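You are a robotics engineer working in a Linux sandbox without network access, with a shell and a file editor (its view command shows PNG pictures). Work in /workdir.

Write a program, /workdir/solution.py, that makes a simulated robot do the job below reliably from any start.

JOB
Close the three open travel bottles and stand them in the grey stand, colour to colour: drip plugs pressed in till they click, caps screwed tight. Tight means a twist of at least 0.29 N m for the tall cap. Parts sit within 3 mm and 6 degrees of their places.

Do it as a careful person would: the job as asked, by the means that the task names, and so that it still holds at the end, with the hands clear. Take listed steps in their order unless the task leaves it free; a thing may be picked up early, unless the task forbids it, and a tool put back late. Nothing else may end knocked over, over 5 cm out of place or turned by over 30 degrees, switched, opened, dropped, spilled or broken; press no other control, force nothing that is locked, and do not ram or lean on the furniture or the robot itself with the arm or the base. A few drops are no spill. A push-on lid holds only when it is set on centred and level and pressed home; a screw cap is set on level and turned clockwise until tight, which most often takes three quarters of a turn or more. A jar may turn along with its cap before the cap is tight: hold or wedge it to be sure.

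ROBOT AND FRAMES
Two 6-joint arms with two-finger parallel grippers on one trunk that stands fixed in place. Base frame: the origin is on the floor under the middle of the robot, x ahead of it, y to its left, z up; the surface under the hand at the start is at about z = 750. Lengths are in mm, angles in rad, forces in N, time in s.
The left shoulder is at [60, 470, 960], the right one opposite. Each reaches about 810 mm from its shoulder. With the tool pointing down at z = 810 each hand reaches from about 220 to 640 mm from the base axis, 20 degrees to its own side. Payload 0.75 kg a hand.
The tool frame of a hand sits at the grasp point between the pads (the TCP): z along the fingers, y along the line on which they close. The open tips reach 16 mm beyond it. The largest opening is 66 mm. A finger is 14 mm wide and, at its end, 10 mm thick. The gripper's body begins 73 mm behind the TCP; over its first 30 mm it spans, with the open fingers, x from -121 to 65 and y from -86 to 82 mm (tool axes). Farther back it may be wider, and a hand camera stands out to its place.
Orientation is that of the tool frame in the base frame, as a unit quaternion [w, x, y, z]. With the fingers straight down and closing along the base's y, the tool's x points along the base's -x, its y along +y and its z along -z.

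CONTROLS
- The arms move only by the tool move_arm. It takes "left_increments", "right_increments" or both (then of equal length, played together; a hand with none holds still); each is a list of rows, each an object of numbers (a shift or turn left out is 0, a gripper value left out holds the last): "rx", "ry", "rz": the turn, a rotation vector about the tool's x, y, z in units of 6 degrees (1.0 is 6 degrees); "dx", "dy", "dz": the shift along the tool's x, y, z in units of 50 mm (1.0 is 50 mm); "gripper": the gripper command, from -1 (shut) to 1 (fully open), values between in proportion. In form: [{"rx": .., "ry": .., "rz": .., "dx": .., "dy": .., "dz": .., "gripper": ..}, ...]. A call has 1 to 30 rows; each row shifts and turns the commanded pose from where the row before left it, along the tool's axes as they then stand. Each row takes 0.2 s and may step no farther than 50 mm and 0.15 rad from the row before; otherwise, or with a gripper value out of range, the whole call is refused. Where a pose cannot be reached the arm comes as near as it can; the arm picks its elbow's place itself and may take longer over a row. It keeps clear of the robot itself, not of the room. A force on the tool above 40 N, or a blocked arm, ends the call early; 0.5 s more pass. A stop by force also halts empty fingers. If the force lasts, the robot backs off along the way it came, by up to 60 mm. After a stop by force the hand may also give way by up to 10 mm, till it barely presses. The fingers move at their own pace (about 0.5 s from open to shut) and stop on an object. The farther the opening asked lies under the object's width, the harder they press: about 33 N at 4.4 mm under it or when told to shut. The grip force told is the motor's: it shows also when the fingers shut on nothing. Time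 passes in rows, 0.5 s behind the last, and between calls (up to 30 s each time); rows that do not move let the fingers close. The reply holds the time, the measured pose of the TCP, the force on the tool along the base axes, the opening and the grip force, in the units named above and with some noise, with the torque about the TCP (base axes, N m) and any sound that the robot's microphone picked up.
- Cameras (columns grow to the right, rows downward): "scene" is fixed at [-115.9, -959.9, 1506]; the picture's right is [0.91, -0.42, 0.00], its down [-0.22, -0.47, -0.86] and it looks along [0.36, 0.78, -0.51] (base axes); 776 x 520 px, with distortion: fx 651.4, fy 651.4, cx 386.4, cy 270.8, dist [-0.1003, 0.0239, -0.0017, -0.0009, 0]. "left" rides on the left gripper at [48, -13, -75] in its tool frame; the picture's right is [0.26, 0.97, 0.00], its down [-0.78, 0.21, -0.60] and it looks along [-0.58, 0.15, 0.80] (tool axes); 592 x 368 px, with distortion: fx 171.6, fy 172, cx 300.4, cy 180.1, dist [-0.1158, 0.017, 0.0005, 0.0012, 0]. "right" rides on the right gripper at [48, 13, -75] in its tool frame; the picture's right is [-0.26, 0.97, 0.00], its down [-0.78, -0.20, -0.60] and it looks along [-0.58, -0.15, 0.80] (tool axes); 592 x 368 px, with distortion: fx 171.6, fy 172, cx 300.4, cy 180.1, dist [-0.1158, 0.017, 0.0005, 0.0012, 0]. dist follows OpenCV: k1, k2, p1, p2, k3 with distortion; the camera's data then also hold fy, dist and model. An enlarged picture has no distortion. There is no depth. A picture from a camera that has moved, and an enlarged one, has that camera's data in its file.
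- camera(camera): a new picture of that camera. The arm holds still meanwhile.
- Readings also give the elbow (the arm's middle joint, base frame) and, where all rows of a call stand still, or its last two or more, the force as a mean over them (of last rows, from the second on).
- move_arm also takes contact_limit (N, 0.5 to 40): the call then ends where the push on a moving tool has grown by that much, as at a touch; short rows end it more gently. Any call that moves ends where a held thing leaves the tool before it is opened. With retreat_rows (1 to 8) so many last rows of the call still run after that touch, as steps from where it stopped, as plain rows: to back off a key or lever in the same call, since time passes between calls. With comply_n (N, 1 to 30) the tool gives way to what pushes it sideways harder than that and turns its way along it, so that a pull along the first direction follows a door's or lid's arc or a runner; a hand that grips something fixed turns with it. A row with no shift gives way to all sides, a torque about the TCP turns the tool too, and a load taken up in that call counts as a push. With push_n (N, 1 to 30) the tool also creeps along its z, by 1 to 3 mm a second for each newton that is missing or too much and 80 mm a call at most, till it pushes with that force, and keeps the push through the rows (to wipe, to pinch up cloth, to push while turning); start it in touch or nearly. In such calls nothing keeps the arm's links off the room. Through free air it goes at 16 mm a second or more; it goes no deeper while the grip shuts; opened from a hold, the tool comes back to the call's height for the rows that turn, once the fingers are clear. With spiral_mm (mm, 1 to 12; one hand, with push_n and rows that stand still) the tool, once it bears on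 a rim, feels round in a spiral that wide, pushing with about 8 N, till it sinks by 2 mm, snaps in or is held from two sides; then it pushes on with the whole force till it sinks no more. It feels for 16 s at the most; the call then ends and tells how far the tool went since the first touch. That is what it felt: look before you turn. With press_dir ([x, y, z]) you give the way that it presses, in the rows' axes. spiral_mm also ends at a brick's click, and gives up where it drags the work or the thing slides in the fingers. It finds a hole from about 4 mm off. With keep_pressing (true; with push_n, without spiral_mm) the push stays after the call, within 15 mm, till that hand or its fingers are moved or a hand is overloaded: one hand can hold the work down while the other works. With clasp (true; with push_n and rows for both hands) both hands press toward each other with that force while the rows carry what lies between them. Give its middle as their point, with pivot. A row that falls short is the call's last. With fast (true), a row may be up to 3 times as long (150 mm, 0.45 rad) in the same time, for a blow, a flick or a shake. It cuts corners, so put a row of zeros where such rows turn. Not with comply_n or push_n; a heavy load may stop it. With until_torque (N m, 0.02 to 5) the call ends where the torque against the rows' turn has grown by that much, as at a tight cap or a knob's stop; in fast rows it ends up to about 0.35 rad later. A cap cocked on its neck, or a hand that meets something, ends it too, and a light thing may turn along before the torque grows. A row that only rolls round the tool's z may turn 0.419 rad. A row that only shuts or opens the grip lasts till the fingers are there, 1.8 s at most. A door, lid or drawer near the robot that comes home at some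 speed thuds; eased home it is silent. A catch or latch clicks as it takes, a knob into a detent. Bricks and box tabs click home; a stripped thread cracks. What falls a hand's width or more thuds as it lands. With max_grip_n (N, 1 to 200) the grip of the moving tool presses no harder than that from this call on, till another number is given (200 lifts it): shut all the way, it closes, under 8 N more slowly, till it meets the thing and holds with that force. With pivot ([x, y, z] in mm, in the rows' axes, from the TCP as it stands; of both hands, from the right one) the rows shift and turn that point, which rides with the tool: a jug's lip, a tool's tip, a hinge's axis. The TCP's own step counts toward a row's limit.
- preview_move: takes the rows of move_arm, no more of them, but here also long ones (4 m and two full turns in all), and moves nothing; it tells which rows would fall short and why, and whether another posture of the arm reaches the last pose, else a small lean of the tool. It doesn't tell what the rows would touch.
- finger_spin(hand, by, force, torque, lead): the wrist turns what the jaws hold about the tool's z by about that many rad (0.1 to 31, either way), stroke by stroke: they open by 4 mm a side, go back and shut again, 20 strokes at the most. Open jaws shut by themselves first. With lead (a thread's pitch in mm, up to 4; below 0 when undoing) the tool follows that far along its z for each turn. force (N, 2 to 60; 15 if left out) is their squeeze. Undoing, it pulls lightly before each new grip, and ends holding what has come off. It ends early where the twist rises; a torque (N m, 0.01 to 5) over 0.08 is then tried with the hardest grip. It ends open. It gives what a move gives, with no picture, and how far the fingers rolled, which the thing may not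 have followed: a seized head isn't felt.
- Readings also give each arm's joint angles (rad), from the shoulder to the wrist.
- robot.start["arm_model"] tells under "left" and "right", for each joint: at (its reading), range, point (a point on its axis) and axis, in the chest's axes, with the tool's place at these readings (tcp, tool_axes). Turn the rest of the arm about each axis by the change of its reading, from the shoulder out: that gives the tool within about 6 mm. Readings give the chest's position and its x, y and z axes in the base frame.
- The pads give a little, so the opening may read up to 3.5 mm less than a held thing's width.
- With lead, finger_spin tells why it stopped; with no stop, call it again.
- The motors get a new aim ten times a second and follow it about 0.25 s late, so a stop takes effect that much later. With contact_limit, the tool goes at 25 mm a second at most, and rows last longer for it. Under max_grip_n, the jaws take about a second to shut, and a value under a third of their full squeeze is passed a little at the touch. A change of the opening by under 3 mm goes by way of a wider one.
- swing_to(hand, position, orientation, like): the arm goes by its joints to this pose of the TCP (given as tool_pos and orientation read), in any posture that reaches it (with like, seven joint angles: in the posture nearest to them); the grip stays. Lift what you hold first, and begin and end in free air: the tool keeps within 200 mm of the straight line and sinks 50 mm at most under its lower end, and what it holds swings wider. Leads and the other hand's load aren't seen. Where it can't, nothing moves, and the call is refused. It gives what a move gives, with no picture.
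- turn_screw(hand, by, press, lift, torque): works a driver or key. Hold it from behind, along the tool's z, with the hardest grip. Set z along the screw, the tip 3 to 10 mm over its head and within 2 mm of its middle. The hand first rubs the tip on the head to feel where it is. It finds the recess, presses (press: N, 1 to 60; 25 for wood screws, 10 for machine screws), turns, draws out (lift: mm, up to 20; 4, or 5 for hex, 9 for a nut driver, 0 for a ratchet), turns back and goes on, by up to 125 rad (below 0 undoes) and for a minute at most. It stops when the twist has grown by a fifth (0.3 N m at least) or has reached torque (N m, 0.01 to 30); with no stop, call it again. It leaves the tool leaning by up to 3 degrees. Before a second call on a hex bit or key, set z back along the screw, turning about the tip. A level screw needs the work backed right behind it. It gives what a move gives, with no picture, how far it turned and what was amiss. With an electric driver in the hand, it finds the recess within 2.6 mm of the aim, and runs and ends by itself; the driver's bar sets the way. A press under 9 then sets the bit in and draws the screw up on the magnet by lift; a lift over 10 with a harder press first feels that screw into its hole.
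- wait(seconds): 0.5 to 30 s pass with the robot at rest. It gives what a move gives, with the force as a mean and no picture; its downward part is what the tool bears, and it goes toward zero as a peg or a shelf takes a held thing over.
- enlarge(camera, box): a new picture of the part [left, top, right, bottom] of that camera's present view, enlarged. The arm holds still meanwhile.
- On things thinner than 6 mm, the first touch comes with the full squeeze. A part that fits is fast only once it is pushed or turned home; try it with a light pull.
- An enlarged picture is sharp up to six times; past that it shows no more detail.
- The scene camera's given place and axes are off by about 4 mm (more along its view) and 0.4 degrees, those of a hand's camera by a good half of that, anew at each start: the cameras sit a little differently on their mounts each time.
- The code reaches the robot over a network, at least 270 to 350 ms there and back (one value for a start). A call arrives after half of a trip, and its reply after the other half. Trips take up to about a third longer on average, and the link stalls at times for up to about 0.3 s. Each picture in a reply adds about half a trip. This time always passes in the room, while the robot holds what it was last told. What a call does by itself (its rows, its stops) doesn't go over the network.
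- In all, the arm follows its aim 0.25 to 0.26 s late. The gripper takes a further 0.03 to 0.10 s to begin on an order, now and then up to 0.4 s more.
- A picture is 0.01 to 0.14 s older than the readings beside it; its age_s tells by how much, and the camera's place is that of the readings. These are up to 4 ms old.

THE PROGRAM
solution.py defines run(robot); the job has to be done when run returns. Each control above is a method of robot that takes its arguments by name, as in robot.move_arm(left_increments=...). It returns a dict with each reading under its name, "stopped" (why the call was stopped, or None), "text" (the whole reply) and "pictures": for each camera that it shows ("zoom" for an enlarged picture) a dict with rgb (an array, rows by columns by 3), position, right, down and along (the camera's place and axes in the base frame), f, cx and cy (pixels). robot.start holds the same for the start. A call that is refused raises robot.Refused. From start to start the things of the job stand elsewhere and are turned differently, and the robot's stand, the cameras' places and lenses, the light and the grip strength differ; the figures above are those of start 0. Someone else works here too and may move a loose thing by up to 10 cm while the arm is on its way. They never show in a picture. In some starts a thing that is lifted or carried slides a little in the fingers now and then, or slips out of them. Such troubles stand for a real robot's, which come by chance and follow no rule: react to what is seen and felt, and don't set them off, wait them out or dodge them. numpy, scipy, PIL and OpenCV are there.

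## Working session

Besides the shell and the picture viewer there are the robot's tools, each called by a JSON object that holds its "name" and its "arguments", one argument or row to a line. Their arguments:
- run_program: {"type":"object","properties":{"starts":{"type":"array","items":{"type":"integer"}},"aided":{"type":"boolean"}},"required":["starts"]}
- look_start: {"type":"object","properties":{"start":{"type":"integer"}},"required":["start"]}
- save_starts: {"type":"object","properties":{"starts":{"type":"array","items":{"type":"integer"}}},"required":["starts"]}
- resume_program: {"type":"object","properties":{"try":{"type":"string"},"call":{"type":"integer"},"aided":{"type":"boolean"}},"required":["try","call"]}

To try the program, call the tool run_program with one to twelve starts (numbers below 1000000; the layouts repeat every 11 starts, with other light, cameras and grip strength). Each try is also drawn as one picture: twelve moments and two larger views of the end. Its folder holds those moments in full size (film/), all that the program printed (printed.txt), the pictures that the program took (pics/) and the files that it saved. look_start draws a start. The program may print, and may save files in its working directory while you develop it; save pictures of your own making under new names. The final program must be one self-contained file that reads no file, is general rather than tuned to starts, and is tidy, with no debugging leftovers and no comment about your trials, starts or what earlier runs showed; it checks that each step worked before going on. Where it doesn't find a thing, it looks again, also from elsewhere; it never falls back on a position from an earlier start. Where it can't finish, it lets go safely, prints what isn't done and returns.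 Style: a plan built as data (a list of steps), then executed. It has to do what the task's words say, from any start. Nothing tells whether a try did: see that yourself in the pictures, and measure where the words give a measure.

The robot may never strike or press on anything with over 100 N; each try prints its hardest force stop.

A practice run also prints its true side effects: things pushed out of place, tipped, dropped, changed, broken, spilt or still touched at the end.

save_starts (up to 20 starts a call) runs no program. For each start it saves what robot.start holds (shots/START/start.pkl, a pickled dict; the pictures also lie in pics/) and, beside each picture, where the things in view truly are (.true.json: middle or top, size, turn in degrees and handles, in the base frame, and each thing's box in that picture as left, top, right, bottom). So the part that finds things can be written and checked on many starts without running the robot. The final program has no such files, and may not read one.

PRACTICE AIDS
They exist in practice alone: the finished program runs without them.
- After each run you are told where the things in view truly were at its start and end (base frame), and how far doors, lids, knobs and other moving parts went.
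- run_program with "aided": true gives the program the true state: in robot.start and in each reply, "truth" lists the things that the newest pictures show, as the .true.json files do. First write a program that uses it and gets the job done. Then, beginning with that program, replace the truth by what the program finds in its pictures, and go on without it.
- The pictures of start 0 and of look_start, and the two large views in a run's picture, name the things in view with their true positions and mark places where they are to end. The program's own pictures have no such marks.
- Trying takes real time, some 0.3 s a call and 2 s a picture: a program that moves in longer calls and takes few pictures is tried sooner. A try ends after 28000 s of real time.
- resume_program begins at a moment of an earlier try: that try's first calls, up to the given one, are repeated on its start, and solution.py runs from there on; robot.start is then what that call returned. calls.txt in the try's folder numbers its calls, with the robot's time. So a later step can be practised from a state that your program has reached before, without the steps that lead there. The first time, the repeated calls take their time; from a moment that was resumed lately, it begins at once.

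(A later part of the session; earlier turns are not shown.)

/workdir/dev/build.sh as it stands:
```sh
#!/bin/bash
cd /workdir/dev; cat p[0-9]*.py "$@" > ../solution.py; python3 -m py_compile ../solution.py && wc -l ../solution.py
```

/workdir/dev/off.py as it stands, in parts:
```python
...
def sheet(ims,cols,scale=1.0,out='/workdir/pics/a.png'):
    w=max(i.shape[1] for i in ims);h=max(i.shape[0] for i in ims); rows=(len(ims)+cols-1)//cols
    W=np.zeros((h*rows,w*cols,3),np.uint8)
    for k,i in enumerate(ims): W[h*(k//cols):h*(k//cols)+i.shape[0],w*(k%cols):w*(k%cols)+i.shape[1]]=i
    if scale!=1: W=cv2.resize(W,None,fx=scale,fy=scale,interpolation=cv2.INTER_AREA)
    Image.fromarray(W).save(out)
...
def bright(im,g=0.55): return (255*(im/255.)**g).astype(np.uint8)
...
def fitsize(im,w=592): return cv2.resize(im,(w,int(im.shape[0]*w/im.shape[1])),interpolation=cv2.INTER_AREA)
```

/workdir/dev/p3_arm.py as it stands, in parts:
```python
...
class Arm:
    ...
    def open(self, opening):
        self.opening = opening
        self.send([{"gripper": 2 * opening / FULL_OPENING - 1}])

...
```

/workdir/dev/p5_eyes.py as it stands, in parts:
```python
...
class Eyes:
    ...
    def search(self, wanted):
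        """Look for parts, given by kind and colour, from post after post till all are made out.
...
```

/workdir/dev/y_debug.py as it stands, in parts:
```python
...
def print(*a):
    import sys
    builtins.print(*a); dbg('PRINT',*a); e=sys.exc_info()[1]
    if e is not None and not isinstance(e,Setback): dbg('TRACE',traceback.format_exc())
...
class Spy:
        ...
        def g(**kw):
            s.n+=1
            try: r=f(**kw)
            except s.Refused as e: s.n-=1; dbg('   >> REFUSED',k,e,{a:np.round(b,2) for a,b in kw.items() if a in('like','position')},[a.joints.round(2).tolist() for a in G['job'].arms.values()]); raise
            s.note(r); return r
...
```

```bash
cd /workdir; awk '$2>660 && $2<1060 && $4!="move_arm"' runs/025_start103/calls.txt | tr '\n' ';' | sed 's/ s / /g'; echo; grep -h "sink ->" runs/02[346]_*/debug.txt | awk '{r=$6; if (r>4.5) n++; t++} END {print n, t}'; grep -H -B3 "sink -> rise [1-9][0-9]\|line_up -> rise [3-9][0-9]" runs/02[346]_*/debug.txt | grep "sink ->\|line_up ->" | cut -c1-150 | head -30
```

```text
397 693.1 enlarge;398 693.9 camera;399 694.5 camera;400 695.0 enlarge;402 703.6 enlarge;404 706.9 enlarge;409 714.4 enlarge;413 722.1 enlarge;414 723.1 camera;435 753.6 swing_to;436 753.9 enlarge;437 754.9 camera;458 784.8 enlarge;459 785.7 camera;480 815.6 enlarge;481 816.6 camera;502 846.6 enlarge;503 847.6 camera;514 863.5 swing_to;515 863.9 enlarge;516 864.8 camera;537 895.3 enlarge;538 895.9 camera;549 912.1 enlarge;550 912.7 camera;571 943.4 enlarge;572 944.2 camera;592 973.9 wait;593 975.2 wait;595 977.9 swing_to;598 983.4 enlarge;605 994.6 enlarge;607 1000.6 camera;608 1001.1 camera;609 1001.7 enlarge;611 1012.6 enlarge;613 1015.7 enlarge;618 1023.5 enlarge;621 1029.8 enlarge;622 1030.4 camera;639 1055.3 enlarge;640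 1056.0 camera;
21 220
runs/023_start71/debug.txt:[570 908]    sink -> rise 16.1 F [ 0.3 -0.3 11.4] off [ 1.6 -0.1]
runs/023_start77/debug.txt:[147 258]    sink -> rise 19.3 F [ 3.2 -5.8  1.4] off [ 1.4 -2.5]
runs/023_start77/debug.txt:[603 982]    sink -> rise 15.9 F [-3.2  1.9  7.9] off [ 0.3 -1.5]
runs/023_start77/debug.txt:[621 1006]    sink -> rise 15.8 F [-1.6  2.3  8.7] off [ 0.3 -2.1]
runs/023_start78/debug.txt:[338 538]    sink -> rise 15.8 F [-1.7 -3.1 13.4] off [0.7 0.5]
runs/023_start80/debug.txt:[372 624]    sink -> rise 16.1 F [-3.1  4.4  8.6] off [ 0.6 -1.1]
runs/023_start81/debug.txt:[502 822]    sink -> rise 12.9 F [-1.  -1.3  5.4] off [1.9 1.2]
runs/023_start82/debug.txt:[542 902]    sink -> rise 16.0 F [-0.1 -1.2 12.2] off [ 0.8 -1.1]
runs/023_start83/debug.txt:[216 376]    sink -> rise 11.9 F [1.8 0.9 3.1] off [0.9 1.7]
runs/023_start84/debug.txt-[643 1090]    line_up -> rise 18.3 F [ 6.3  7.  -0.1] off [0.6 1.5]
runs/023_start84/debug.txt:[644 1091]    sink -> rise 15.5 F [5.  5.5 1.3] off [0.3 1.4]
runs/023_start85/debug.txt:[346 585]    sink -> rise 20.7 F [-1.8 -3.   4.4] off [2.4 3.3]
runs/023_start86/debug.txt-[396 648]    line_up -> rise 11.9 F [ 4.9  8.8 -1.2] off [-0.1  0.3]
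runs/023_start86/debug.txt:[397 649]    sink -> rise 10.9 F [ 3.7  6.2 -0.1] off [0.4 0.6]
runs/023_start87/debug.txt:[400 668]    sink -> rise 15.9 F [-1.7  2.  13.7] off [ 0.9 -0.1]
runs/024_start88/debug.txt:[1633 2374]    sink -> rise 15.9 F [-1.5 -2.4 11.3] off [0.4 0.5]
runs/024_start88/debug.txt:[1657 2407]    sink -> rise 16.0 F [-2.6 -1.6  9.4] off [0.1 0.5]
runs/024_start89/debug.txt:[536 862]    sink -> rise 18.9 F [ 3.8 -5.9 -0.1] off [ 1.2 -1.6]
runs/026_start106/debug.txt:[365 604]    sink -> rise 18.2 F [ 1.  -1.2  2.4] off [-0.3 -0.9]
runs/026_start106/debug.txt:[388 636]    sink -> rise 15.9 F [-0.5  0.6  8.6] off [ 0.9 -2.5]
runs/026_start117/debug.txt:[593 960]    sink -> rise 18.6 F [ 0.1 -2.3  4.6] off [0.8 0.9]
```

```bash
cd /workdir; ls runs/025_start103/pics | grep -E "^(409|413|414|436|437|458|459|515|516|571|572|618|621|622)_.*png" | tr '\n' ' '; cd dev; cat > g1.py <<'E'
from off import *
run=sys.argv[1]; ims=[]
for c in sys.argv[2:]:
    f=sorted(glob.glob(f'/workdir/runs/{run}/pics/{int(c):03d}_*.png'))[0]
    im=fitsize(bright(np.array(Image.open(f).convert('RGB')),.7)); cv2.putText(im,c,(5,22),0,0.8,(255,255,0),2); ims.append(im)
sheet(ims,2)
E
python3 g1.py 025_start103 409 413 414 436 515 571 618 621
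```

```text
413_zoom.png 459_zoom.png 622_zoom.png Traceback (most recent call last):
  File "/workdir/dev/g1.py", line 4, in <module>
    f=sorted(glob.glob(f'/workdir/runs/{run}/pics/{int(c):03d}_*.png'))[0]
      ~~~~~~~~~~~~~~~~~~~~~~~~~~~~~~~~~~~~~~~~~~~~~~~~~~~~~~~~~~~~~~~~~^^^
IndexError: list index out of range
```

View /workdir/pics/a.png

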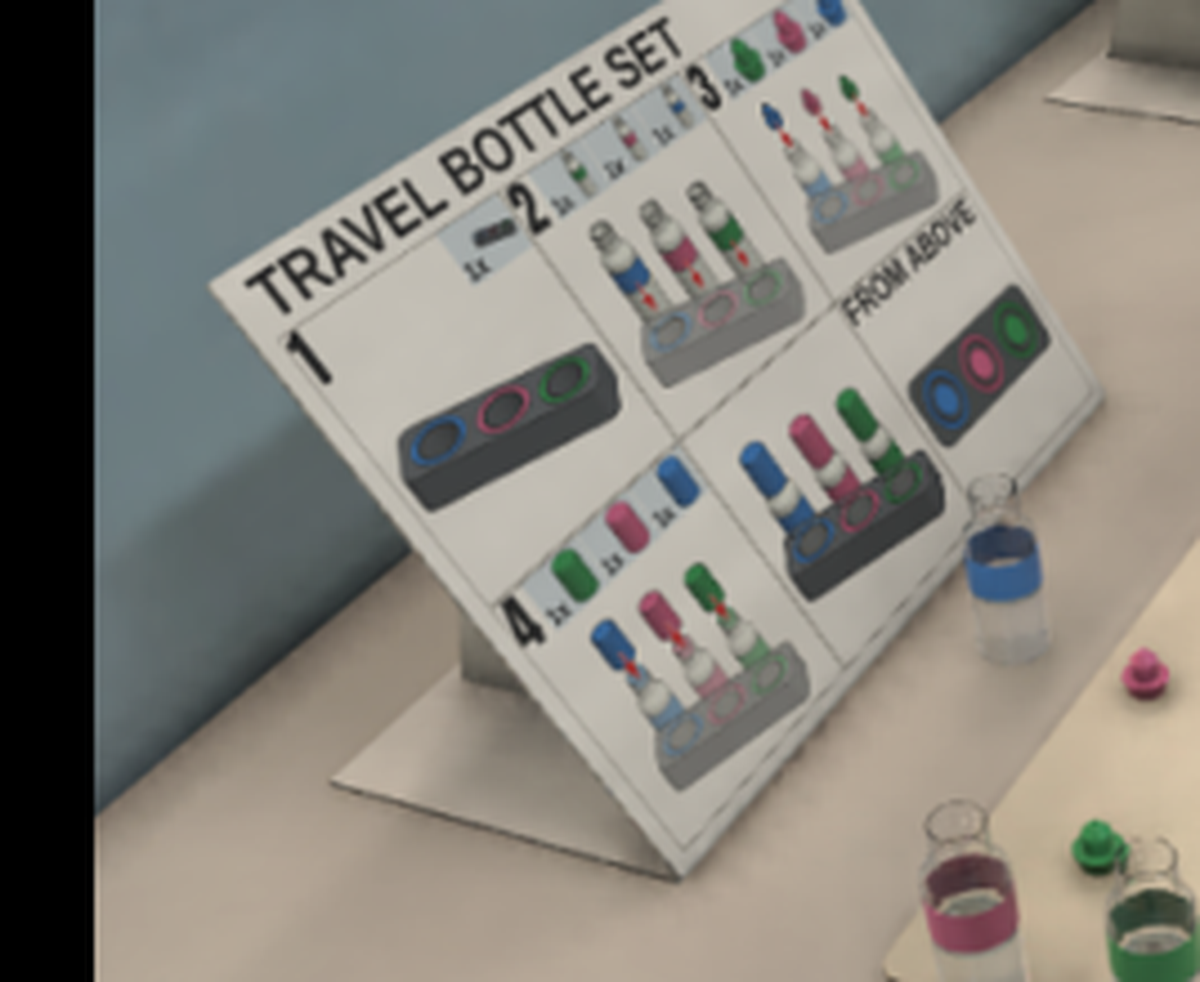

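```bash
cd /workdir; ls runs/025_start103/pics | grep png | awk -F_ '$1>390 && $1<650' | tr '\n' ' '; cat runs/025_start103/pics/413_zoom.json | head -c 400
```

```text
395_zoom.png 396_left.png 397_right.png 398_zoom.png 406_zoom.png 408_zoom.png 413_zoom.png 415_zoom.png 416_zoom.png 442_zoom.png 443_left.png 444_right.png 445_zoom.png 448_zoom.png 450_zoom.png 455_zoom.png 459_zoom.png 460_right.png 483_zoom.png 484_right.png 506_zoom.png 507_right.png 528_zoom.png 529_right.png 551_zoom.png 552_right.png 564_zoom.png 565_right.png 587_zoom.png 588_right.png 599_zoom.png 600_right.png 622_zoom.png 623_right.png {"position": [407.3, -139.5, 937.0], "right": [-0.4682, 0.8834, 0.0217], "down": [0.728, 0.3717, 0.5761], "along": [0.5008, 0.2856, -0.8171], "f": 214.7, "cx": 299.7, "cy": 115.0, "age_s": 0.113}
```

```bash
cd /workdir/dev; python3 g1.py 025_start103 450 455 459 460 483 564 622 623
```

```text
(no output)
```

View /workdir/pics/a.png

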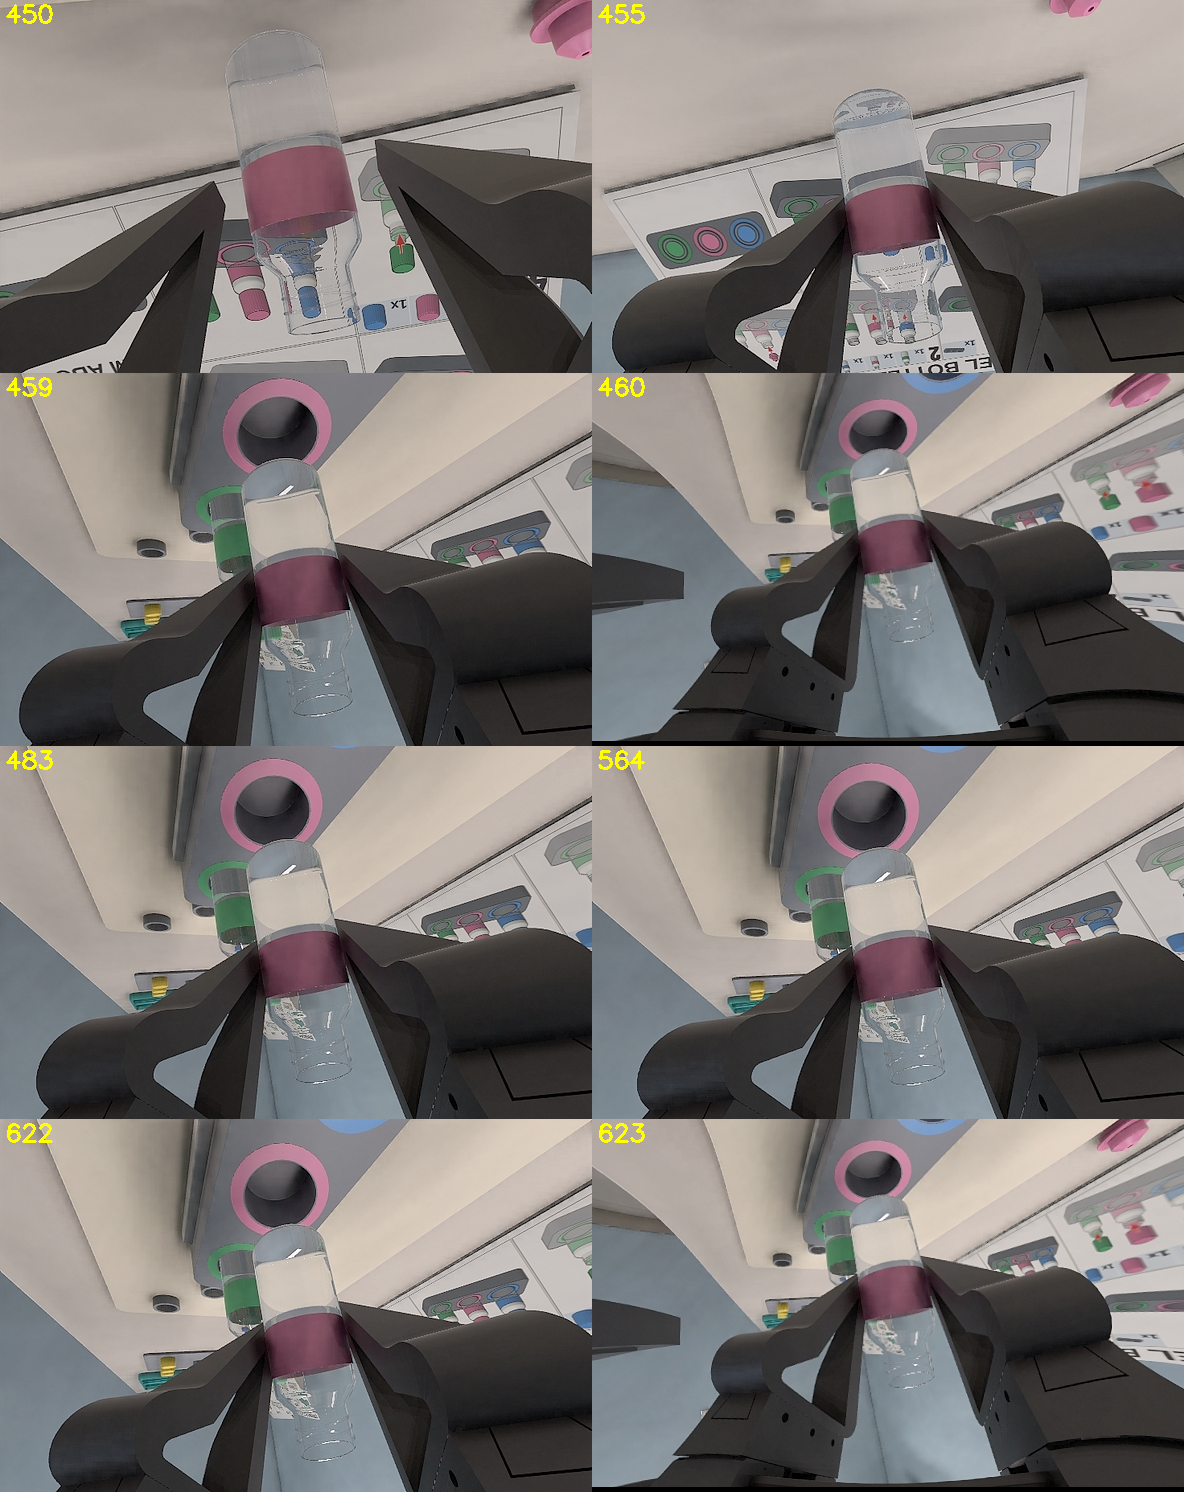

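```bash
cd /workdir; awk '/STEP stand the pink/{f=1} /STEP press the pink/{f=0} f' runs/026_start103/debug.txt | cut -c1-170 | tail -32; cat > dev/s5.py <<'E'
import glob,re,sys,collections
rows=[]
for f in sorted(glob.glob('/workdir/runs/02[0346]_*/debug.txt')):
    cur=None
    for l in open(f):
        m=re.search(r'PLAN toward_seat the (\w+) (\w+) (\w+) g(\d+f?) h(\S+) lean (\d+)',l)
        if m: cur=dict(f=f.split('/')[3],kind=m[2],col=m[1],side=m[3],g=m[4],sinks=[],ups=[],n=0); rows.append(cur)
        if cur is None: continue
        m=re.search(r'(line_up|sink) -> rise (\S+) F \[(.*?)\] off \[(.*?)\]',l)
        if m: cur['ups' if m[1]=='line_up' else 'sinks'].append((float(m[2]),[float(x) for x in m[4].split()],[float(x) for x in m[3].split()]))
for kind in('bottle','plug','cap'):
    r=[x for x in rows if x['kind']==kind and x['ups']]
    print(kind,len(r),sorted(collections.Counter(len(x['ups']) for x in r).items()))
    by=collections.defaultdict(list)
    for x in r: by[x['g']].append(len(x['ups']))
    print('  ',{g:(len(v),sum(k>1 for k in v)) for g,v in sorted(by.items())})
for x in rows:
    if x['kind']=='bottle' and len(x['ups'])>1: print(x['f'],x['col'],x['side'],x['g'],' | '.join(f"up{u[1]} -> {s[0]} {s[1]} F{s[2]}" for u,s in zip(x['ups'],x['sinks'])))
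E
python3 dev/s5.py | cut -c1-260
```

```text
[391 685]     shut r 33.0 33.0
[393 688]   load 0.84/1 dfoot [-0.9 -0.2  0.4] dtilt 0.4 w 33.0 the pink bottle at [655.8 -74.  844.7] tilt 0.6 az 110 | err [-0.3  1.1 -0.3] tilt 1 yaw 122
[397 695]   load 0.95/1 dfoot [ 0.4 -0.1 -0.2] dtilt 0.4 w 33.0 the pink bottle at [459.5 -91.9 856.8] tilt 0.2 az 4 | err [-0.3  1.1 -0.2] tilt 0 yaw 63
[398 695]   seat [458.3 -91.7 762. ] stand [458.3 -91.7] 89.1
[398 695]   go  line_up
[399 698]       go r n2 z 853.8 e [ 0.2  0.4 -0.1] [ 0.4  0.  -0.1] F [0.7 1.  0.7]
[400 699]       go r n3 z 842.5 e [-0.1  0.3 -0.5] [ 0.5 -0.  -0. ] F [0.8 0.5 0.9]
[401 700]       go r n2 z 838.6 e [-0.2  0.1 -0.4] [ 0.2 -0.   0.3] F [-0.1  0.9  0.5]
[402 702]       go r n2 z 834.8 e [ 0.2 -1.  -0.7] [-0.4 -0.   0.1] F [0.4 0.3 2. ]
[403 703]       go r n2 z 828.2 e [-1.3 -1.6 -3.8] [-0.5  0.4 -0.1] F [-0.3 -0.7  1.2]
[404 705]       go r n4 z 855.1 e [-1.   0.3  1.1] [ 0.3  0.3 -0.1] F [-0.3 -0.1 -2.9]
[405 707]       go r n3 z 841.2 e [-2.   1.6 -1.8] [-0.   0.3 -0. ] F [-1.3 -2.3  0.5]
[406 708]       go r n2 z 837.7 e [-0.2  0.3 -1.3] [-0.2  0.3 -0.1] F [-1.3 -1.3  1.4]
[407 709]       go r n2 z 836.2 e [0.5 1.  0.8] [ 0.1  0.1 -0. ] F [-1.   0.   1.4]
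[408 711]       go r n2 z 832.5 e [ 0.5 -0.1  0.5] [ 0.3 -0.4 -0. ] F [0.  1.2 1.4]
[409 712]       go r n3 z 854.8 e [-1.1  1.4  0.8] [ 0.3 -0.2 -0.1] F [-0.5 -0.7 -2.4]
[410 714]       go r n3 z 843.6 e [-0.5  0.7  0.6] [ 0.2 -0.1 -0.2] F [-0.1 -1.2  1. ]
[411 715]       go r n2 z 839.7 e [ 0.3 -0.1  0.7] [ 0.3 -0.2 -0.2] F [0.6 1.7 0.9]
[412 716]       go r n2 z 835.8 e [0.2 0.5 0.3] [ 0.3 -0.2  0.1] F [-1.1 -0.4  0.3]
[413 718]       go r n2 z 828.5 e [-1.1 -2.1 -3.5] [-0.6  0.4 -0.1] F [-2.8 -3.3  1.3]
[413 718]    line_up -> rise 19.5 F [-2.8 -3.3  1.3] off [-1.4 -2.7]
[413 718]   go  sink
[414 719]       go r n2 z 827.2 e [-0.6 -1.1 -0.3] [-0.6  0.1  0. ] F [-2.5 -1.9  2.2]
[415 720]       go r n2 z 823.3 e [-0.5 -0.2  0.4] [-0.5  0.1  0.3] F [-2.  -3.1  1.9]
[416 722]       go r n2 z 819.3 e [0.4 0.5 0.8] [-0.   0.   0.6] F [-0.7  0.4  1.3]
[417 723]       go r n2 z 814.7 e [0.1 0.4 0.8] [-0.1  0.2  0.3] F [0.  0.3 1.2]
[418 724]       go r n2 z 808.9 e [ 0.1 -0.1 -0.5] [-0.3  0.3  0.4] F [-1.  -1.3  1.8]
[419 726]       go r n2 z 809.0 e [0.5 0.1 4. ] [-0.2 -0.   0.3] F [-2.  -0.5  5.9]
[419 726]    sink -> rise 0.1 F [-2.  -0.5  5.9] off [ 0.5 -0. ]
[419 726]   go  let_go
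[422 731]       go r n9 z 864.7 e [0.1 1.5 1.1] [-0.1 -0.2 -0.1] F [ 0.6 -0.2 -2.4]
[423 731]   fit r 0.89 d [0.3 0.2 1.3] the pink bottle at [458.6 -91.4 809.4] tilt 0.4 az 154 | err [-0.7  1.3  1.4] tilt 0 yaw 63
bottle 75 [(1, 63), (2, 9), (3, 3)]
   {'0': (24, 5), '15': (17, 4), '30': (20, 1), '45': (11, 1), '55': (3, 1)}
plug 63 [(1, 63)]
   {'0': (18, 0), '15': (29, 0), '15f': (1, 0), '30': (6, 0), '42': (3, 0), '52': (6, 0)}
cap 63 [(1, 59), (2, 4)]
   {'0': (11, 0), '15': (19, 2), '15f': (2, 0), '30': (18, 0), '45': (1, 1), '45f': (2, 0), '60f': (8, 1), '75f': (2, 0)}
023_start71 green left 0 up[0.4, -0.1] -> 16.1 [1.6, -0.1] F[0.3, -0.3, 11.4] | up[0.1, -0.0] -> 0.3 [0.4, -0.4] F[-1.0, 1.5, 6.6]
023_start77 green left 15 up[-0.1, -0.6] -> 19.3 [1.4, -2.5] F[3.2, -5.8, 1.4] | up[0.0, -0.5] -> 1.0 [0.2, -0.3] F[-2.6, 3.3, 6.4]
023_start77 blue left 45 up[0.2, 0.2] -> 15.9 [0.3, -1.5] F[-3.2, 1.9, 7.9] | up[-0.3, -0.2] -> 15.8 [0.3, -2.1] F[-1.6, 2.3, 8.7] | up[-0.1, -0.1] -> -0.3 [-0.3, -1.2] F[-2.6, 3.9, 10.4]
023_start78 green right 0 up[0.2, 0.4] -> 15.8 [0.7, 0.5] F[-1.7, -3.1, 13.4] | up[0.2, -0.3] -> 0.0 [0.6, -0.1] F[-1.2, -1.8, 11.0]
023_start80 pink left 30 up[-0.1, -0.1] -> 16.1 [0.6, -1.1] F[-3.1, 4.4, 8.6] | up[-0.1, -0.2] -> 0.3 [0.7, -0.0] F[-1.0, 0.4, 5.0]
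023_start82 green left 0 up[0.3, -0.1] -> 16.0 [0.8, -1.1] F[-0.1, -1.2, 12.2] | up[0.3, -0.2] -> 0.3 [0.4, -0.4] F[0.9, 0.2, 8.8]
023_start85 pink right 15 up[0.0, -0.6] -> 20.7 [2.4, 3.3] F[-1.8, -3.0, 4.4] | up[-0.2, -1.2] -> 1.4 [0.1, 0.7] F[2.1, 3.4, 10.2]
023_start87 pink left 0 up[-0.1, 0.5] -> 15.9 [0.9, -0.1] F[-1.7, 2.0, 13.7] | up[0.4, -0.3] -> 0.2 [-0.4, 0.1] F[0.1, 0.8, 8.6]
024_start88 green right 0 up[-0.2, 0.9] -> 15.9 [0.4, 0.5] F[-1.5, -2.4, 11.3] | up[0.3, -1.1] -> 16.0 [0.1, 0.5] F[-2.6, -1.6, 9.4] | up[0.2, 0.2] -> 0.1 [0.6, 0.6] F[-0.3, -1.9, 7.2]
024_start89 blue left 15 up[0.3, -0.5] -> 18.9 [1.2, -1.6] F[3.8, -5.9, -0.1] | up[0.0, -0.1] -> 1.1 [0.3, -0.9] F[-1.9, 1.0, 6.8]
026_start106 pink left 55 up[-0.3, -0.0] -> 18.2 [-0.3, -0.9] F[1.0, -1.2, 2.4] | up[-0.0, -0.2] -> 15.9 [0.9, -2.5] F[-0.5, 0.6, 8.6] | up[-0.5, 0.1] -> 0.0 [0.1, -1.3] F[-5.0, 2.5, 4.4]
026_start117 blue right 15 up[-0.0, 0.0] -> 18.6 [0.8, 0.9] F[0.1, -2.3, 4.6] | up[-0.8, 1.1] -> 1.2 [0.9, -0.1] F[-2.5, -3.2, 6.4]
```

```bash
cd /workdir/dev && ./build.sh && cmp ../solution.py old/v25/solution.py && echo identical; wc -l ../solution.py; ls /workdir/runs | tail -8
```

```text
2629 ../solution.py
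identical
2629 ../solution.py
025_start110
025_start111
026_start100
026_start103
026_start106
026_start114
026_start117
026_start125
```

```bash
cd /workdir && sed -n 1,420p solution.py
```

```text
"""Close three travel bottles (drip plug, then screw cap) and stand them in their stand.

Each bottle is put together in the order of the set's leaflet: it is stood in the stand, its plug is
pressed in, and its cap is screwed on by one hand while the other holds the bottle.

Lengths are in mm, angles in rad and poses are 4 x 4 matrices, unless a name says otherwise.
"""
import copy
import itertools
from collections import Counter
from contextlib import contextmanager
from dataclasses import dataclass, replace
from functools import lru_cache
from typing import NamedTuple

import cv2
import numpy as np
from scipy.ndimage import map_coordinates
from scipy.optimize import least_squares
from scipy.spatial import ConvexHull
from scipy.spatial.transform import Rotation

SIDES = ("left", "right")
COLOURS = ("blue", "pink", "green")
UP = np.array([0.0, 0.0, 1.0])
DEG = np.pi / 180

TABLE_Z = 750.0
BOARD_Z = 756.0
STAND_Z = 782.0
STAND_HALF = (95.0, 31.0)
HOLE_OFFSET = {"blue": 60.0, "pink": 0.0, "green": -60.0}
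RING_RADII = (19.0, 25.0)


class Setback(Exception):
    """A step did not work out; it may be tried again from what is seen then."""


# ---------------------------------------------------------------- geometry

def norm(vector):
    return float(np.linalg.norm(vector))


def unit(vectors):
    vectors = np.asarray(vectors, float)
    return vectors / np.maximum(np.linalg.norm(vectors, axis=-1, keepdims=True), 1e-9)


def rot(vector):
    return cv2.Rodrigues(np.asarray(vector, float))[0]


def rot_y(angle):
    c, s = np.cos(angle), np.sin(angle)
    return np.array([[c, 0, s], [0, 1, 0], [-s, 0, c]])


def rot_z(angle):
    c, s = np.cos(angle), np.sin(angle)
    return np.array([[c, -s, 0], [s, c, 0], [0, 0, 1]])


def turn_of(matrix):
    return Rotation.from_matrix(matrix[:3, :3]).as_rotvec()


def angle_between(a, b):
    return float(np.arctan2(norm(np.cross(a, b)), np.dot(a, b)))


def turn_onto(a, b):
    """The smallest rotation that takes direction a to direction b."""
    return rot(unit(np.cross(a, b)) * angle_between(a, b))


def bearing(vector):
    return float(np.arctan2(vector[1], vector[0]))


def level(angle):
    return np.array([np.cos(angle), np.sin(angle), 0.0])


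def across(axis):
    """Two unit vectors square to an axis and to each other."""
    first = unit(np.cross(axis, [1, 0, 0] if abs(axis[0]) < 0.8 else [0, 1, 0]))
    return first, np.cross(axis, first)


def frame(rotation, position):
    pose = np.eye(4)
    pose[:3, :3], pose[:3, 3] = rotation, position
    return pose


def inverse(pose):
    return frame(pose[:3, :3].T, -pose[:3, :3].T @ pose[:3, 3])


def carry(pose, points):
    return np.asarray(points) @ pose[:3, :3].T + pose[:3, 3]


def shifted(pose, shift):
    return frame(pose[:3, :3], pose[:3, 3] + shift)


def nudge(six):
    """A small pose change given as a shift and a rotation vector."""
    return frame(rot(six[3:]), six[:3])


def gap(pose, target):
    """Shift and rotation vector from one pose to another, in the axes they are given in."""
    return np.r_[target[:3, 3] - pose[:3, 3], turn_of(target[:3, :3] @ pose[:3, :3].T)]


def blend(pose, target, share):
    step = gap(pose, target) * share
    return frame(rot(step[3:]) @ pose[:3, :3], pose[:3, 3] + step[:3])


def hand_axes(heading, lean=0.0, roll=0.0):
    """Tool axes with the fingers down, swung by `lean` toward `heading`, then rolled."""
    return rot_z(heading) @ rot_y(np.pi - lean) @ rot_z(roll)


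# ---------------------------------------------------------------- kinematics

class Chain:
    """Closed-form kinematics of one arm, built from the robot's own description of it."""

    JOINTS = [0, 1, 3, 4, 5, 6]
    MARGINS = np.array([0.04, 0.015, 0.04, 0.04, 0.04, 0.04])

    def __init__(self, model, chest):
        at = np.array(model["at"])[self.JOINTS]
        points = np.array(model["point"])[self.JOINTS]
        upper = points[2] - points[1]
        self.limits = np.array(model["range"])[self.JOINTS]
        self.sign = np.sign(model["axis"][0][2])
        self.upper = norm(upper)
        self.fore = norm(points[4] - points[2])
        self.hand = norm(model["tcp"] - points[4])
        self.kink = np.arccos(upper[2] / self.upper) - at[1]
        self.base = chest @ frame(np.eye(3), points[1])
        self.zero = np.zeros(6)
        self.twist = np.eye(3)
        axes = chest[:3, :3] @ np.array(model["tool_axes"]).T
        self.twist = rot_z(turn_of(self.pose(at)[:3, :3].T @ axes)[2])

    @property
    def shoulder(self):
        return self.base[:3, 3]

    def links(self, joints):
        """The elbow, the wrist and the tool's pose."""
        q = joints + self.zero
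        plane = self.base[:3, :3] @ rot_z(self.sign * q[0])
        elbow = self.shoulder + plane @ rot_y(q[1] + self.kink)[:, 2] * self.upper
        fore = plane @ rot_y(q[1] + q[2])
        wrist = elbow + fore[:, 2] * self.fore
        tool = fore @ rot_z(self.sign * q[3]) @ rot_y(q[4]) @ rot_z(self.sign * q[5]) @ self.twist
        return elbow, wrist, frame(tool, wrist + tool[:, 2] * self.hand)

    def pose(self, joints):
        return self.links(joints)[2]

    def jacobian(self, joints):
        here = self.pose(joints)
        return np.array([gap(here, self.pose(joints + step)) / 1e-4 for step in np.eye(6) * 1e-4]).T

    def solve(self, pose, least_bend=0.2):
        """Joints for a pose with the elbow up and the forearm unflipped, or None."""
        local = inverse(self.base) @ pose
        wrist = local[:3, 3] - local[:3, 2] * self.hand
        cosine = (wrist @ wrist - self.upper ** 2 - self.fore ** 2) / (2 * self.upper * self.fore)
        if not -0.8 < cosine < np.cos(least_bend):
            return None
        bend = np.arccos(cosine)
        heading = bearing(wrist)
        lean = np.arctan2(np.hypot(*wrist[:2]), wrist[2]) - np.arctan2(
            self.fore * np.sin(bend), self.upper + self.fore * cosine)
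        rest = (rot_z(heading) @ rot_y(lean + bend)).T @ local[:3, :3] @ self.twist.T
        swivel = (np.arctan2(rest[1, 2], rest[0, 2]) + np.pi / 2) % np.pi - np.pi / 2
        rest = rot_z(-swivel) @ rest
        pitch = np.arctan2(rest[0, 2], rest[2, 2])
        roll = np.arctan2(rest[1, 0], rest[1, 1])
        q = np.array([self.sign * heading, lean - self.kink, bend + self.kink,
                      self.sign * swivel, pitch, self.sign * roll]) - self.zero
        inside = (q > self.limits[:, 0] + self.MARGINS) & (q < self.limits[:, 1] - self.MARGINS)
        return q if inside.all() else None


# ---------------------------------------------------------------- pictures

TINT_WEIGHTS = {"blue": (-1.0, 0.0, 1.0), "pink": (1.0, -2.0, 1.0), "green": (-1.0, 2.0, -1.0)}
TINT_LEVEL = {"blue": 0.09, "pink": 0.09, "green": 0.15}


class View:
    """A picture with its lens, the camera pose that came with it and the corrected pose."""

    def __init__(self, picture):
        self.rgb = cv2.GaussianBlur(np.asarray(picture["rgb"], np.float32), (0, 0), 0.7)
        self.size = np.array(self.rgb.shape[1::-1], float)
        self.focal = np.array([picture["f"], picture.get("fy", picture["f"])], float)
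        self.middle = np.array([picture["cx"], picture["cy"]], float)
        self.dist = np.array(picture.get("dist", np.zeros(5)), float)
        axes = np.array([picture["right"], picture["down"], picture["along"]], float).T
        self.told = frame(Rotation.from_matrix(axes).as_matrix(), picture["position"])
        self.pose = self.told
        self.tool = None
        self.layers = {channel: self.rgb[..., channel] for channel in range(3)}

    @property
    def eye(self):
        return self.pose[:3, 3]

    def project(self, points, pose=None):
        """Pixels of points; those far outside the lens's field come out far outside the picture."""
        pose = self.pose if pose is None else pose
        local = (np.asarray(points) - pose[:3, 3]) @ pose[:3, :3]
        depth = np.maximum(local[..., 2], 1.0)
        x, y = local[..., 0] / depth, local[..., 1] / depth
        if self.dist.any():
            k1, k2, p1, p2, k3 = self.dist
            r2 = np.minimum(x * x + y * y, 7.0)
            gain = 1 + r2 * (k1 + r2 * (k2 + r2 * k3))
            xy = np.clip(x * y, -4, 4)
            x, y = (x * gain + 2 * p1 * xy + p2 * (r2 + 2 * np.minimum(x * x, r2)),
                    y * gain + 2 * p2 * xy + p1 * (r2 + 2 * np.minimum(y * y, r2)))
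        return np.stack([x, y], -1) * self.focal + self.middle

    def shows(self, pixels, margin=0.0):
        return ((pixels >= margin) & (pixels <= self.size - 1 - margin)).all(-1)

    def scale(self, point):
        """Pixels to the millimetre at a point."""
        sides = across(unit(point - self.eye))
        return float(np.mean([norm(self.project(point + s) - self.project(point)) for s in sides]))

    def layer(self, name):
        """A channel by its number, a colour's strength regardless of shade, or the "light"."""
        if name not in self.layers:
            total = self.rgb.sum(-1)
            self.layers[name] = (total / 3 if name == "light"
                                 else self.rgb @ np.float32(TINT_WEIGHTS[name]) / (total + 40))
        return self.layers[name]

    def mask(self, colour):
        return self.layer(colour) > TINT_LEVEL[colour]

    def sample(self, name, pixels, outside=np.nan):
        where = [pixels[..., 1], pixels[..., 0]]
        return map_coordinates(self.layer(name), where, order=1, cval=outside)

    def is_black(self, pixels):
        """Where the picture shows the robot's own black parts."""
        tint = np.max([self.sample(c, pixels, 0) / TINT_LEVEL[c] for c in COLOURS], 0)
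        return (self.sample("light", pixels, 0) < 42) & (tint < 1)


def profiles(view, name, pixels, normals, span):
    steps = np.arange(-span - 1.5, span + 1.6, 0.5)
    return steps, view.sample(name, pixels[:, None] + steps[:, None] * normals[:, None])


def peaks(steps, response):
    """The sub-pixel place and the height of each row's greatest value."""
    response = np.nan_to_num(response, nan=-1.0)
    rows = np.arange(len(response))
    best = np.clip(response.argmax(1), 1, response.shape[1] - 2)
    before, top, after = (response[rows, best + k] for k in (-1, 0, 1))
    fine = np.clip((before - after) / (2 * np.minimum(before - 2 * top + after, -1e-6)), -1, 1)
    return steps[best] + fine * 0.5, top


def colour_edges(view, colour, pixels, normals, span):
    """Where a colour ends along outward normals, and which of these edges are usable."""
    steps, values = profiles(view, colour, pixels, normals, span)
    offset, fall = peaks(steps[3:-3], values[:, :-6] - values[:, 6:])
    edges = pixels + normals * offset[:, None]
    inside = view.sample(colour, edges - 2 * normals, 0) > 0.8 * TINT_LEVEL[colour]
    return edges, (fall > 0.45 * TINT_LEVEL[colour]) & inside


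def sharp_edges(view, pixels, normals, span):
    """Where the picture changes most along the normals, and whether that stands out."""
    steps = np.arange(-span - 1.5, span + 1.6, 0.5)
    places = pixels[:, None] + steps[:, None] * normals[:, None]
    values = np.stack([view.sample(channel, places) for channel in range(3)], -1)
    change = np.linalg.norm(values[:, 4:] - values[:, :-4], axis=-1)
    offset, step = peaks(steps[2:-2], change / np.sqrt(values[:, 2:-2].mean(-1) + 20))
    return pixels + normals * offset[:, None], (step > 0.7) & (abs(offset) < span)


def robust_fit(residuals, guess, sigma, width, rounds=4):
    """Gauss-Newton with Cauchy weights of that width and a prior about zero; also the curvature."""
    x = np.array(guess, float)
    steps = np.diag(np.minimum(sigma, 1.0) * 1e-3)
    for _ in range(rounds):
        error = residuals(x)
        slope = np.array([(residuals(x + s) - error) / s.sum() for s in steps]).T
        weight = 1 / (1 + (error / width) ** 2) / (3 * width) ** 2
        curvature = slope.T @ (slope * weight[:, None])
        x -= np.linalg.solve(curvature + np.diag(sigma ** -2.0),
                             slope.T @ (weight * error) + x / sigma ** 2)
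    return x, curvature


def circle(count):
    angles = np.arange(count) * 2 * np.pi / count
    return np.c_[np.cos(angles), np.sin(angles), np.zeros(count)]


def loop_normals(view, points, outward, pose=None):
    """Pixels of a closed loop of points, with the normals that point the outward way."""
    pixels = view.project(points, pose)
    tangent = np.roll(pixels, -1, 0) - np.roll(pixels, 1, 0)
    normals = unit(tangent[:, ::-1] * [1, -1])
    side = ((view.project(points + 0.1 * outward, pose) - pixels) * normals).sum(1)
    return pixels, normals * np.sign(side)[:, None]


# ---------------------------------------------------------------- the stand

@dataclass
class Stand:
    centre: np.ndarray
    heading: float

    def hole(self, colour):
        return self.centre + level(self.heading) * HOLE_OFFSET[colour]

    def local(self, points):
        return (np.asarray(points) - self.centre) @ rot_z(self.heading)


def spot_stand(view, around, reach):
    """The best match for the three rings in a top view of the picture, and its score (0 to 1)."""
    cell = 2.5
    ticks = np.arange(-reach - 90, reach + 90, cell)
    ground = np.stack(np.meshgrid(around[0] + ticks, around[1] + ticks, [STAND_Z]), -1)[:, :, 0]
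    pixels = view.project(ground).astype(np.float32)
    radius = np.hypot(*np.meshgrid(np.arange(-14, 15), np.arange(-14, 15))) * cell
    ring, blank = (radius > 18.5) & (radius < 25.5), (radius < 14) | ((radius > 29) & (radius < 35))
    kernel = np.float32(ring / ring.sum() - blank / blank.sum())
    match = {}
    for colour in COLOURS:
        top = cv2.remap(np.float32(view.mask(colour)), pixels, None, cv2.INTER_LINEAR)
        match[colour] = cv2.dilate(cv2.filter2D(top, -1, kernel), np.ones((3, 3)))
    best = (-1.0, None)
    for heading in np.arange(0, 360, 3) * DEG:
        total = 0
        for colour in COLOURS:
            shift = np.c_[np.eye(2), -level(heading)[:2] * HOLE_OFFSET[colour] / cell]
            total = total + cv2.warpAffine(match[colour], shift, match[colour].shape) / 3
        total = cv2.GaussianBlur(total, (0, 0), 1)
        where = np.unravel_index(total.argmax(), total.shape)
        if total[where] > best[0]:
            best = (float(total[where]), Stand(ground[where].astype(float), heading))
    return best[1], best[0]


def fit_to_stand(view, stand, start, sigma):
    """Move the camera till the stand's rings lie on their picture.

    Returns the camera's pose, the curvature of the fit and the share of the rings that was seen.
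    """
    ring = circle(60)
    pivot = frame(np.eye(3), stand.centre)

    def camera(x):
        return pivot @ nudge(x) @ inverse(pivot) @ start

    x, scale = np.zeros(6), view.scale(stand.centre)
    for slack in (5.0, 4.0, 2.5, 1.5, 1.0, 1.0):
        span = max(2.0, slack * scale)
        found = []
        for colour, (radius, way) in itertools.product(COLOURS, zip(RING_RADII, (-1, 1))):
            points = stand.hole(colour) + ring * radius
            pixels, normals = loop_normals(view, points, ring * way, camera(x))
            edges, usable = colour_edges(view, colour, pixels, normals, span)
            found.append(np.c_[points, edges, normals][usable])
        points, edges, normals = np.split(np.concatenate(found), [3, 5], 1)

        def misfit(x):
            return ((view.project(points, camera(x)) - edges) * normals).sum(1)

        x, curvature = robust_fit(misfit, x, np.array(sigma), max(0.4, span / 8))
    return camera(x), curvature, (abs(misfit(x)) < max(0.8, 0.35 * scale)).sum() / (6 * len(ring))


def stand_as_seen(stand, seen):
    """The change of a camera's pose that makes a stand seen at one place lie at another."""
    return frame(rot_z(stand.heading), stand.centre) @ inverse(frame(rot_z(seen.heading), seen.centre))


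def moved_stand(stand, change):
    return Stand(np.r_[carry(change, stand.centre)[:2], STAND_Z], stand.heading + turn_of(change)[2])


def settle_stand(view, rough):
    """The stand's place on its level, fitted finely to one picture."""
    pose, _, _ = fit_to_stand(view, rough, view.pose, [20, 20, 0.01, 1e-4, 1e-4, 0.1])
    return moved_stand(rough, view.pose @ inverse(pose))


# ---------------------------------------------------------------- outlines of solids

def hull_of(view, points, pose=None):
    """The corners of a convex solid's outline: their places, their pixels, the sides' normals."""
    pixels = view.project(points, pose)
    order = cv2.convexHull(np.float32(pixels), returnPoints=False)[:, 0]
    points, pixels = points[order], pixels[order]
    sides = np.roll(pixels, -1, 0) - pixels
    return points, pixels, unit(sides[:, ::-1] * [1, -1])
```

```bash
cd /workdir/dev && cat p8_job.py
```

```text
# ---------------------------------------------------------------- the job

@dataclass(frozen=True)
class Step:
    action: str
    subject: str
    words: str
    tidies_up: bool = False

    def __str__(self):
        return self.words.format(self.subject)


PREPARATION = [Step("find_stand", "", "find the stand"),
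               *(Step("calibrate", side, "tie the {} hand and its camera to the stand") for side in SIDES),
               Step("find_parts", "", "find the bottles, plugs and caps")]
CLOSING = (("stand_bottle", "stand the {} bottle in its hole"),
           ("press_plug", "press the {} drip plug in till it clicks"),
           ("set_cap", "set the {} cap on its bottle"),
           ("screw_cap", "screw the {} cap tight"))
LAST_LOOK = Step("look_over", "", "see that the closed bottles are still in their holes")
FARTHEST_HOLD = 722.0
ATTEMPTS = 10


def closing_steps(colours):
    return [Step(action, colour, words) for colour in colours for action, words in CLOSING]


class Job:
    """The steps of the job. Each checks its result and may be begun again after a setback."""

    def __init__(self, robot):
        self.robot = robot
        self.arms = {side: Arm(robot, side) for side in SIDES}
        self.eyes = Eyes(robot, self.arms)
        self.room = self.handler = None
        self.tight = set()
        self.setbacks = (Setback, robot.Refused, ArithmeticError, LookupError, ValueError, cv2.error)

    def closing_plan(self):
        """Bottle by bottle toward the farther arm, which holds each from the side that is still free."""
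        holder = max(self.arms.values(), key=lambda arm: arm.distance_to(self.room.stand.centre))
        order = sorted(COLOURS, key=lambda colour: -holder.distance_to(self.room.stand.hole(colour)))
        plan = closing_steps(order) + [LAST_LOOK]
        if holder.distance_to(self.room.stand.hole(order[0])) > FARTHEST_HOLD:
            plan.insert(len(CLOSING), Step("move_home", order[0], "move the {} bottle to its own hole", True))
            plan.insert(0, Step("borrow_hole", order[0], "use the middle hole for closing the {} bottle"))
        return plan

    def execute(self, plan):
        """Do the steps in turn and give those left undone; a failure ends the work on its bottle."""
        undone = []
        for step in plan:
            blocked = any(failed.subject not in COLOURS or failed.subject == step.subject for failed in undone)
            if (blocked and not step.tidies_up) or not self.attempt(step):
                undone.append(step)
        return undone

    def attempt(self, step):
        for _ in range(ATTEMPTS):
            try:
                if any(arm.load for arm in self.arms.values()):
                    raise Setback("a hand is not free")
                getattr(self, step.action)(step.subject)
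                return True
            except self.setbacks as reason:
                print(f"Setback while trying to {step}: {reason}")
                self.free_hands()
        return False

    def free_hands(self):
        """Put back what is still held, open the fingers and draw the hands away, the upper one first."""
        for elsewhere in (False, True, True) if self.handler else ():
            try:
                for arm in sorted(self.arms.values(), key=lambda arm: -arm.pose[2, 3]):
                    self.free_hand(arm, elsewhere)
                for arm in sorted(self.arms.values(), key=lambda arm: -arm.pose[2, 3]):
                    self.eyes.mover.rest(arm)
                return
            except self.setbacks as reason:
                print(f"Setback while freeing the hands: {reason}")

    def free_hand(self, arm, elsewhere):
        arm.read(self.robot.wait(seconds=0.5))
        if arm.load and not arm.holds_load():
            arm.load, arm.retreat = None, shifted(arm.pose, UP * 50)
        if arm.load and arm.retreat is None:
            reach = self.handler.planner.parking(arm) if elsewhere else arm.origin
            (self.handler.deliver if arm.load.kind == "bottle" else self.handler.put_down)(reach)
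        if arm.load or arm.retreat is not None:
            self.handler.let_go(arm)

    # preparation

    def find_stand(self, _):
        self.eyes.find_stand()
        self.room, self.handler = self.eyes.room, Handler(self.eyes)

    def calibrate(self, side):
        self.eyes.calibrate(self.arms[side])

    def find_parts(self, _):
        self.eyes.search(itertools.product(PROFILES, COLOURS))

    # closing a bottle

    def locate(self, kind, colour):
        if (kind, colour) not in self.room.parts:
            self.eyes.search([(kind, colour)])
        if (kind, colour) not in self.room.parts:
            raise Setback(f"the {colour} {kind} is not in sight")
        return self.room.parts[kind, colour]

    def fetch(self, kind, colour):
        self.eyes.review()
        self.locate(kind, colour)
        return self.handler.bring(kind, colour)

    def leave_seated(self, arm):
        left = self.handler.let_go(arm)
        if not self.room.is_seated(self.eyes.confirm(arm, left, 3, 0.03)):
            raise Setback(f"{left} does not sit in its place")

    def stand_bottle(self, colour):
        bottle = self.locate("bottle", colour)
        if not self.room.is_seated(bottle):
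            self.room.note(replace(bottle, capped=colour in self.tight))
            fitted = ["plug"] * (colour in self.room.plugged) + ["cap"] * (colour in self.tight)
            for kind in fitted:
                self.room.parts.pop((kind, colour), None)
            self.leave_seated(self.fetch("bottle", colour))
            for kind in fitted:
                self.room.note(self.room.seat(kind, colour))

    def borrow_hole(self, colour):
        """Where one arm cannot get to a hole, its bottle is closed in the middle one."""
        self.room.borrowed[colour] = COLOURS[1]

    def move_home(self, colour):
        self.room.borrowed.clear()
        self.stand_bottle(colour)

    def press_plug(self, colour):
        self.stand_bottle(colour)
        if colour in self.room.plugged:
            return
        plug = self.locate("plug", colour)
        in_neck = self.room.is_in_neck(plug)
        arm = self.handler.press_again(plug) if in_neck else self.fetch("plug", colour)
        if arm.heard_click():
            self.room.plugged.add(colour)
        self.leave_seated(arm)
        if colour not in self.room.plugged and not in_neck:
            raise Setback(f"{plug} did not click")
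        self.room.plugged.add(colour)

    def set_cap(self, colour):
        if not self.room.is_seated(self.locate("cap", colour)):
            self.press_plug(colour)
            if not self.room.is_seated(self.locate("plug", colour)):
                self.room.plugged.discard(colour)
                raise Setback(f"the {colour} plug is not home")
            self.leave_seated(self.fetch("cap", colour))

    def screw_cap(self, colour):
        self.stand_bottle(colour)
        self.set_cap(colour)
        self.eyes.review()
        handler, parts = self.handler, self.room.parts
        move = handler.make_room(lambda: handler.planner.screwing(parts["bottle", colour], parts["cap", colour]))
        with handler.trying(move.first, move.second):
            handler.screw(move)
        self.tight.add(colour)
        for arm in (move.second.arm, move.first.arm):
            handler.let_go(arm)
        cap = self.eyes.confirm(move.second.arm, parts["cap", colour].shifted(-UP * 2), 4, 0.03)
        if not self.room.is_in_line(cap) or cap.rise > -THREAD_DEPTH / 2:
            raise Setback(f"{cap} has not gone down square")
        for kind in ("bottle", "plug"):
            seat = self.room.seat(kind, colour)
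            self.room.note(seat.shifted((cap.middle - seat.middle) * [1, 1, 0]))

    def look_over(self, _):
        """A closed bottle that has been taken out meanwhile is put back."""
        self.eyes.take_posts(0)
        for _, colour in sorted(self.eyes.absent(self.room.seat("cap", colour) for colour in self.tight)):
            self.room.parts.pop(("bottle", colour), None)
            self.stand_bottle(colour)


def run(robot):
    job = Job(robot)
    undone = job.execute(PREPARATION)
    undone += closing_steps(COLOURS) if undone else job.execute(job.closing_plan())
    job.free_hands()
    for step in undone:
        print(f"Not done: {step}")
    if not undone:
        print("All three bottles are closed and stand in their holes.")
```

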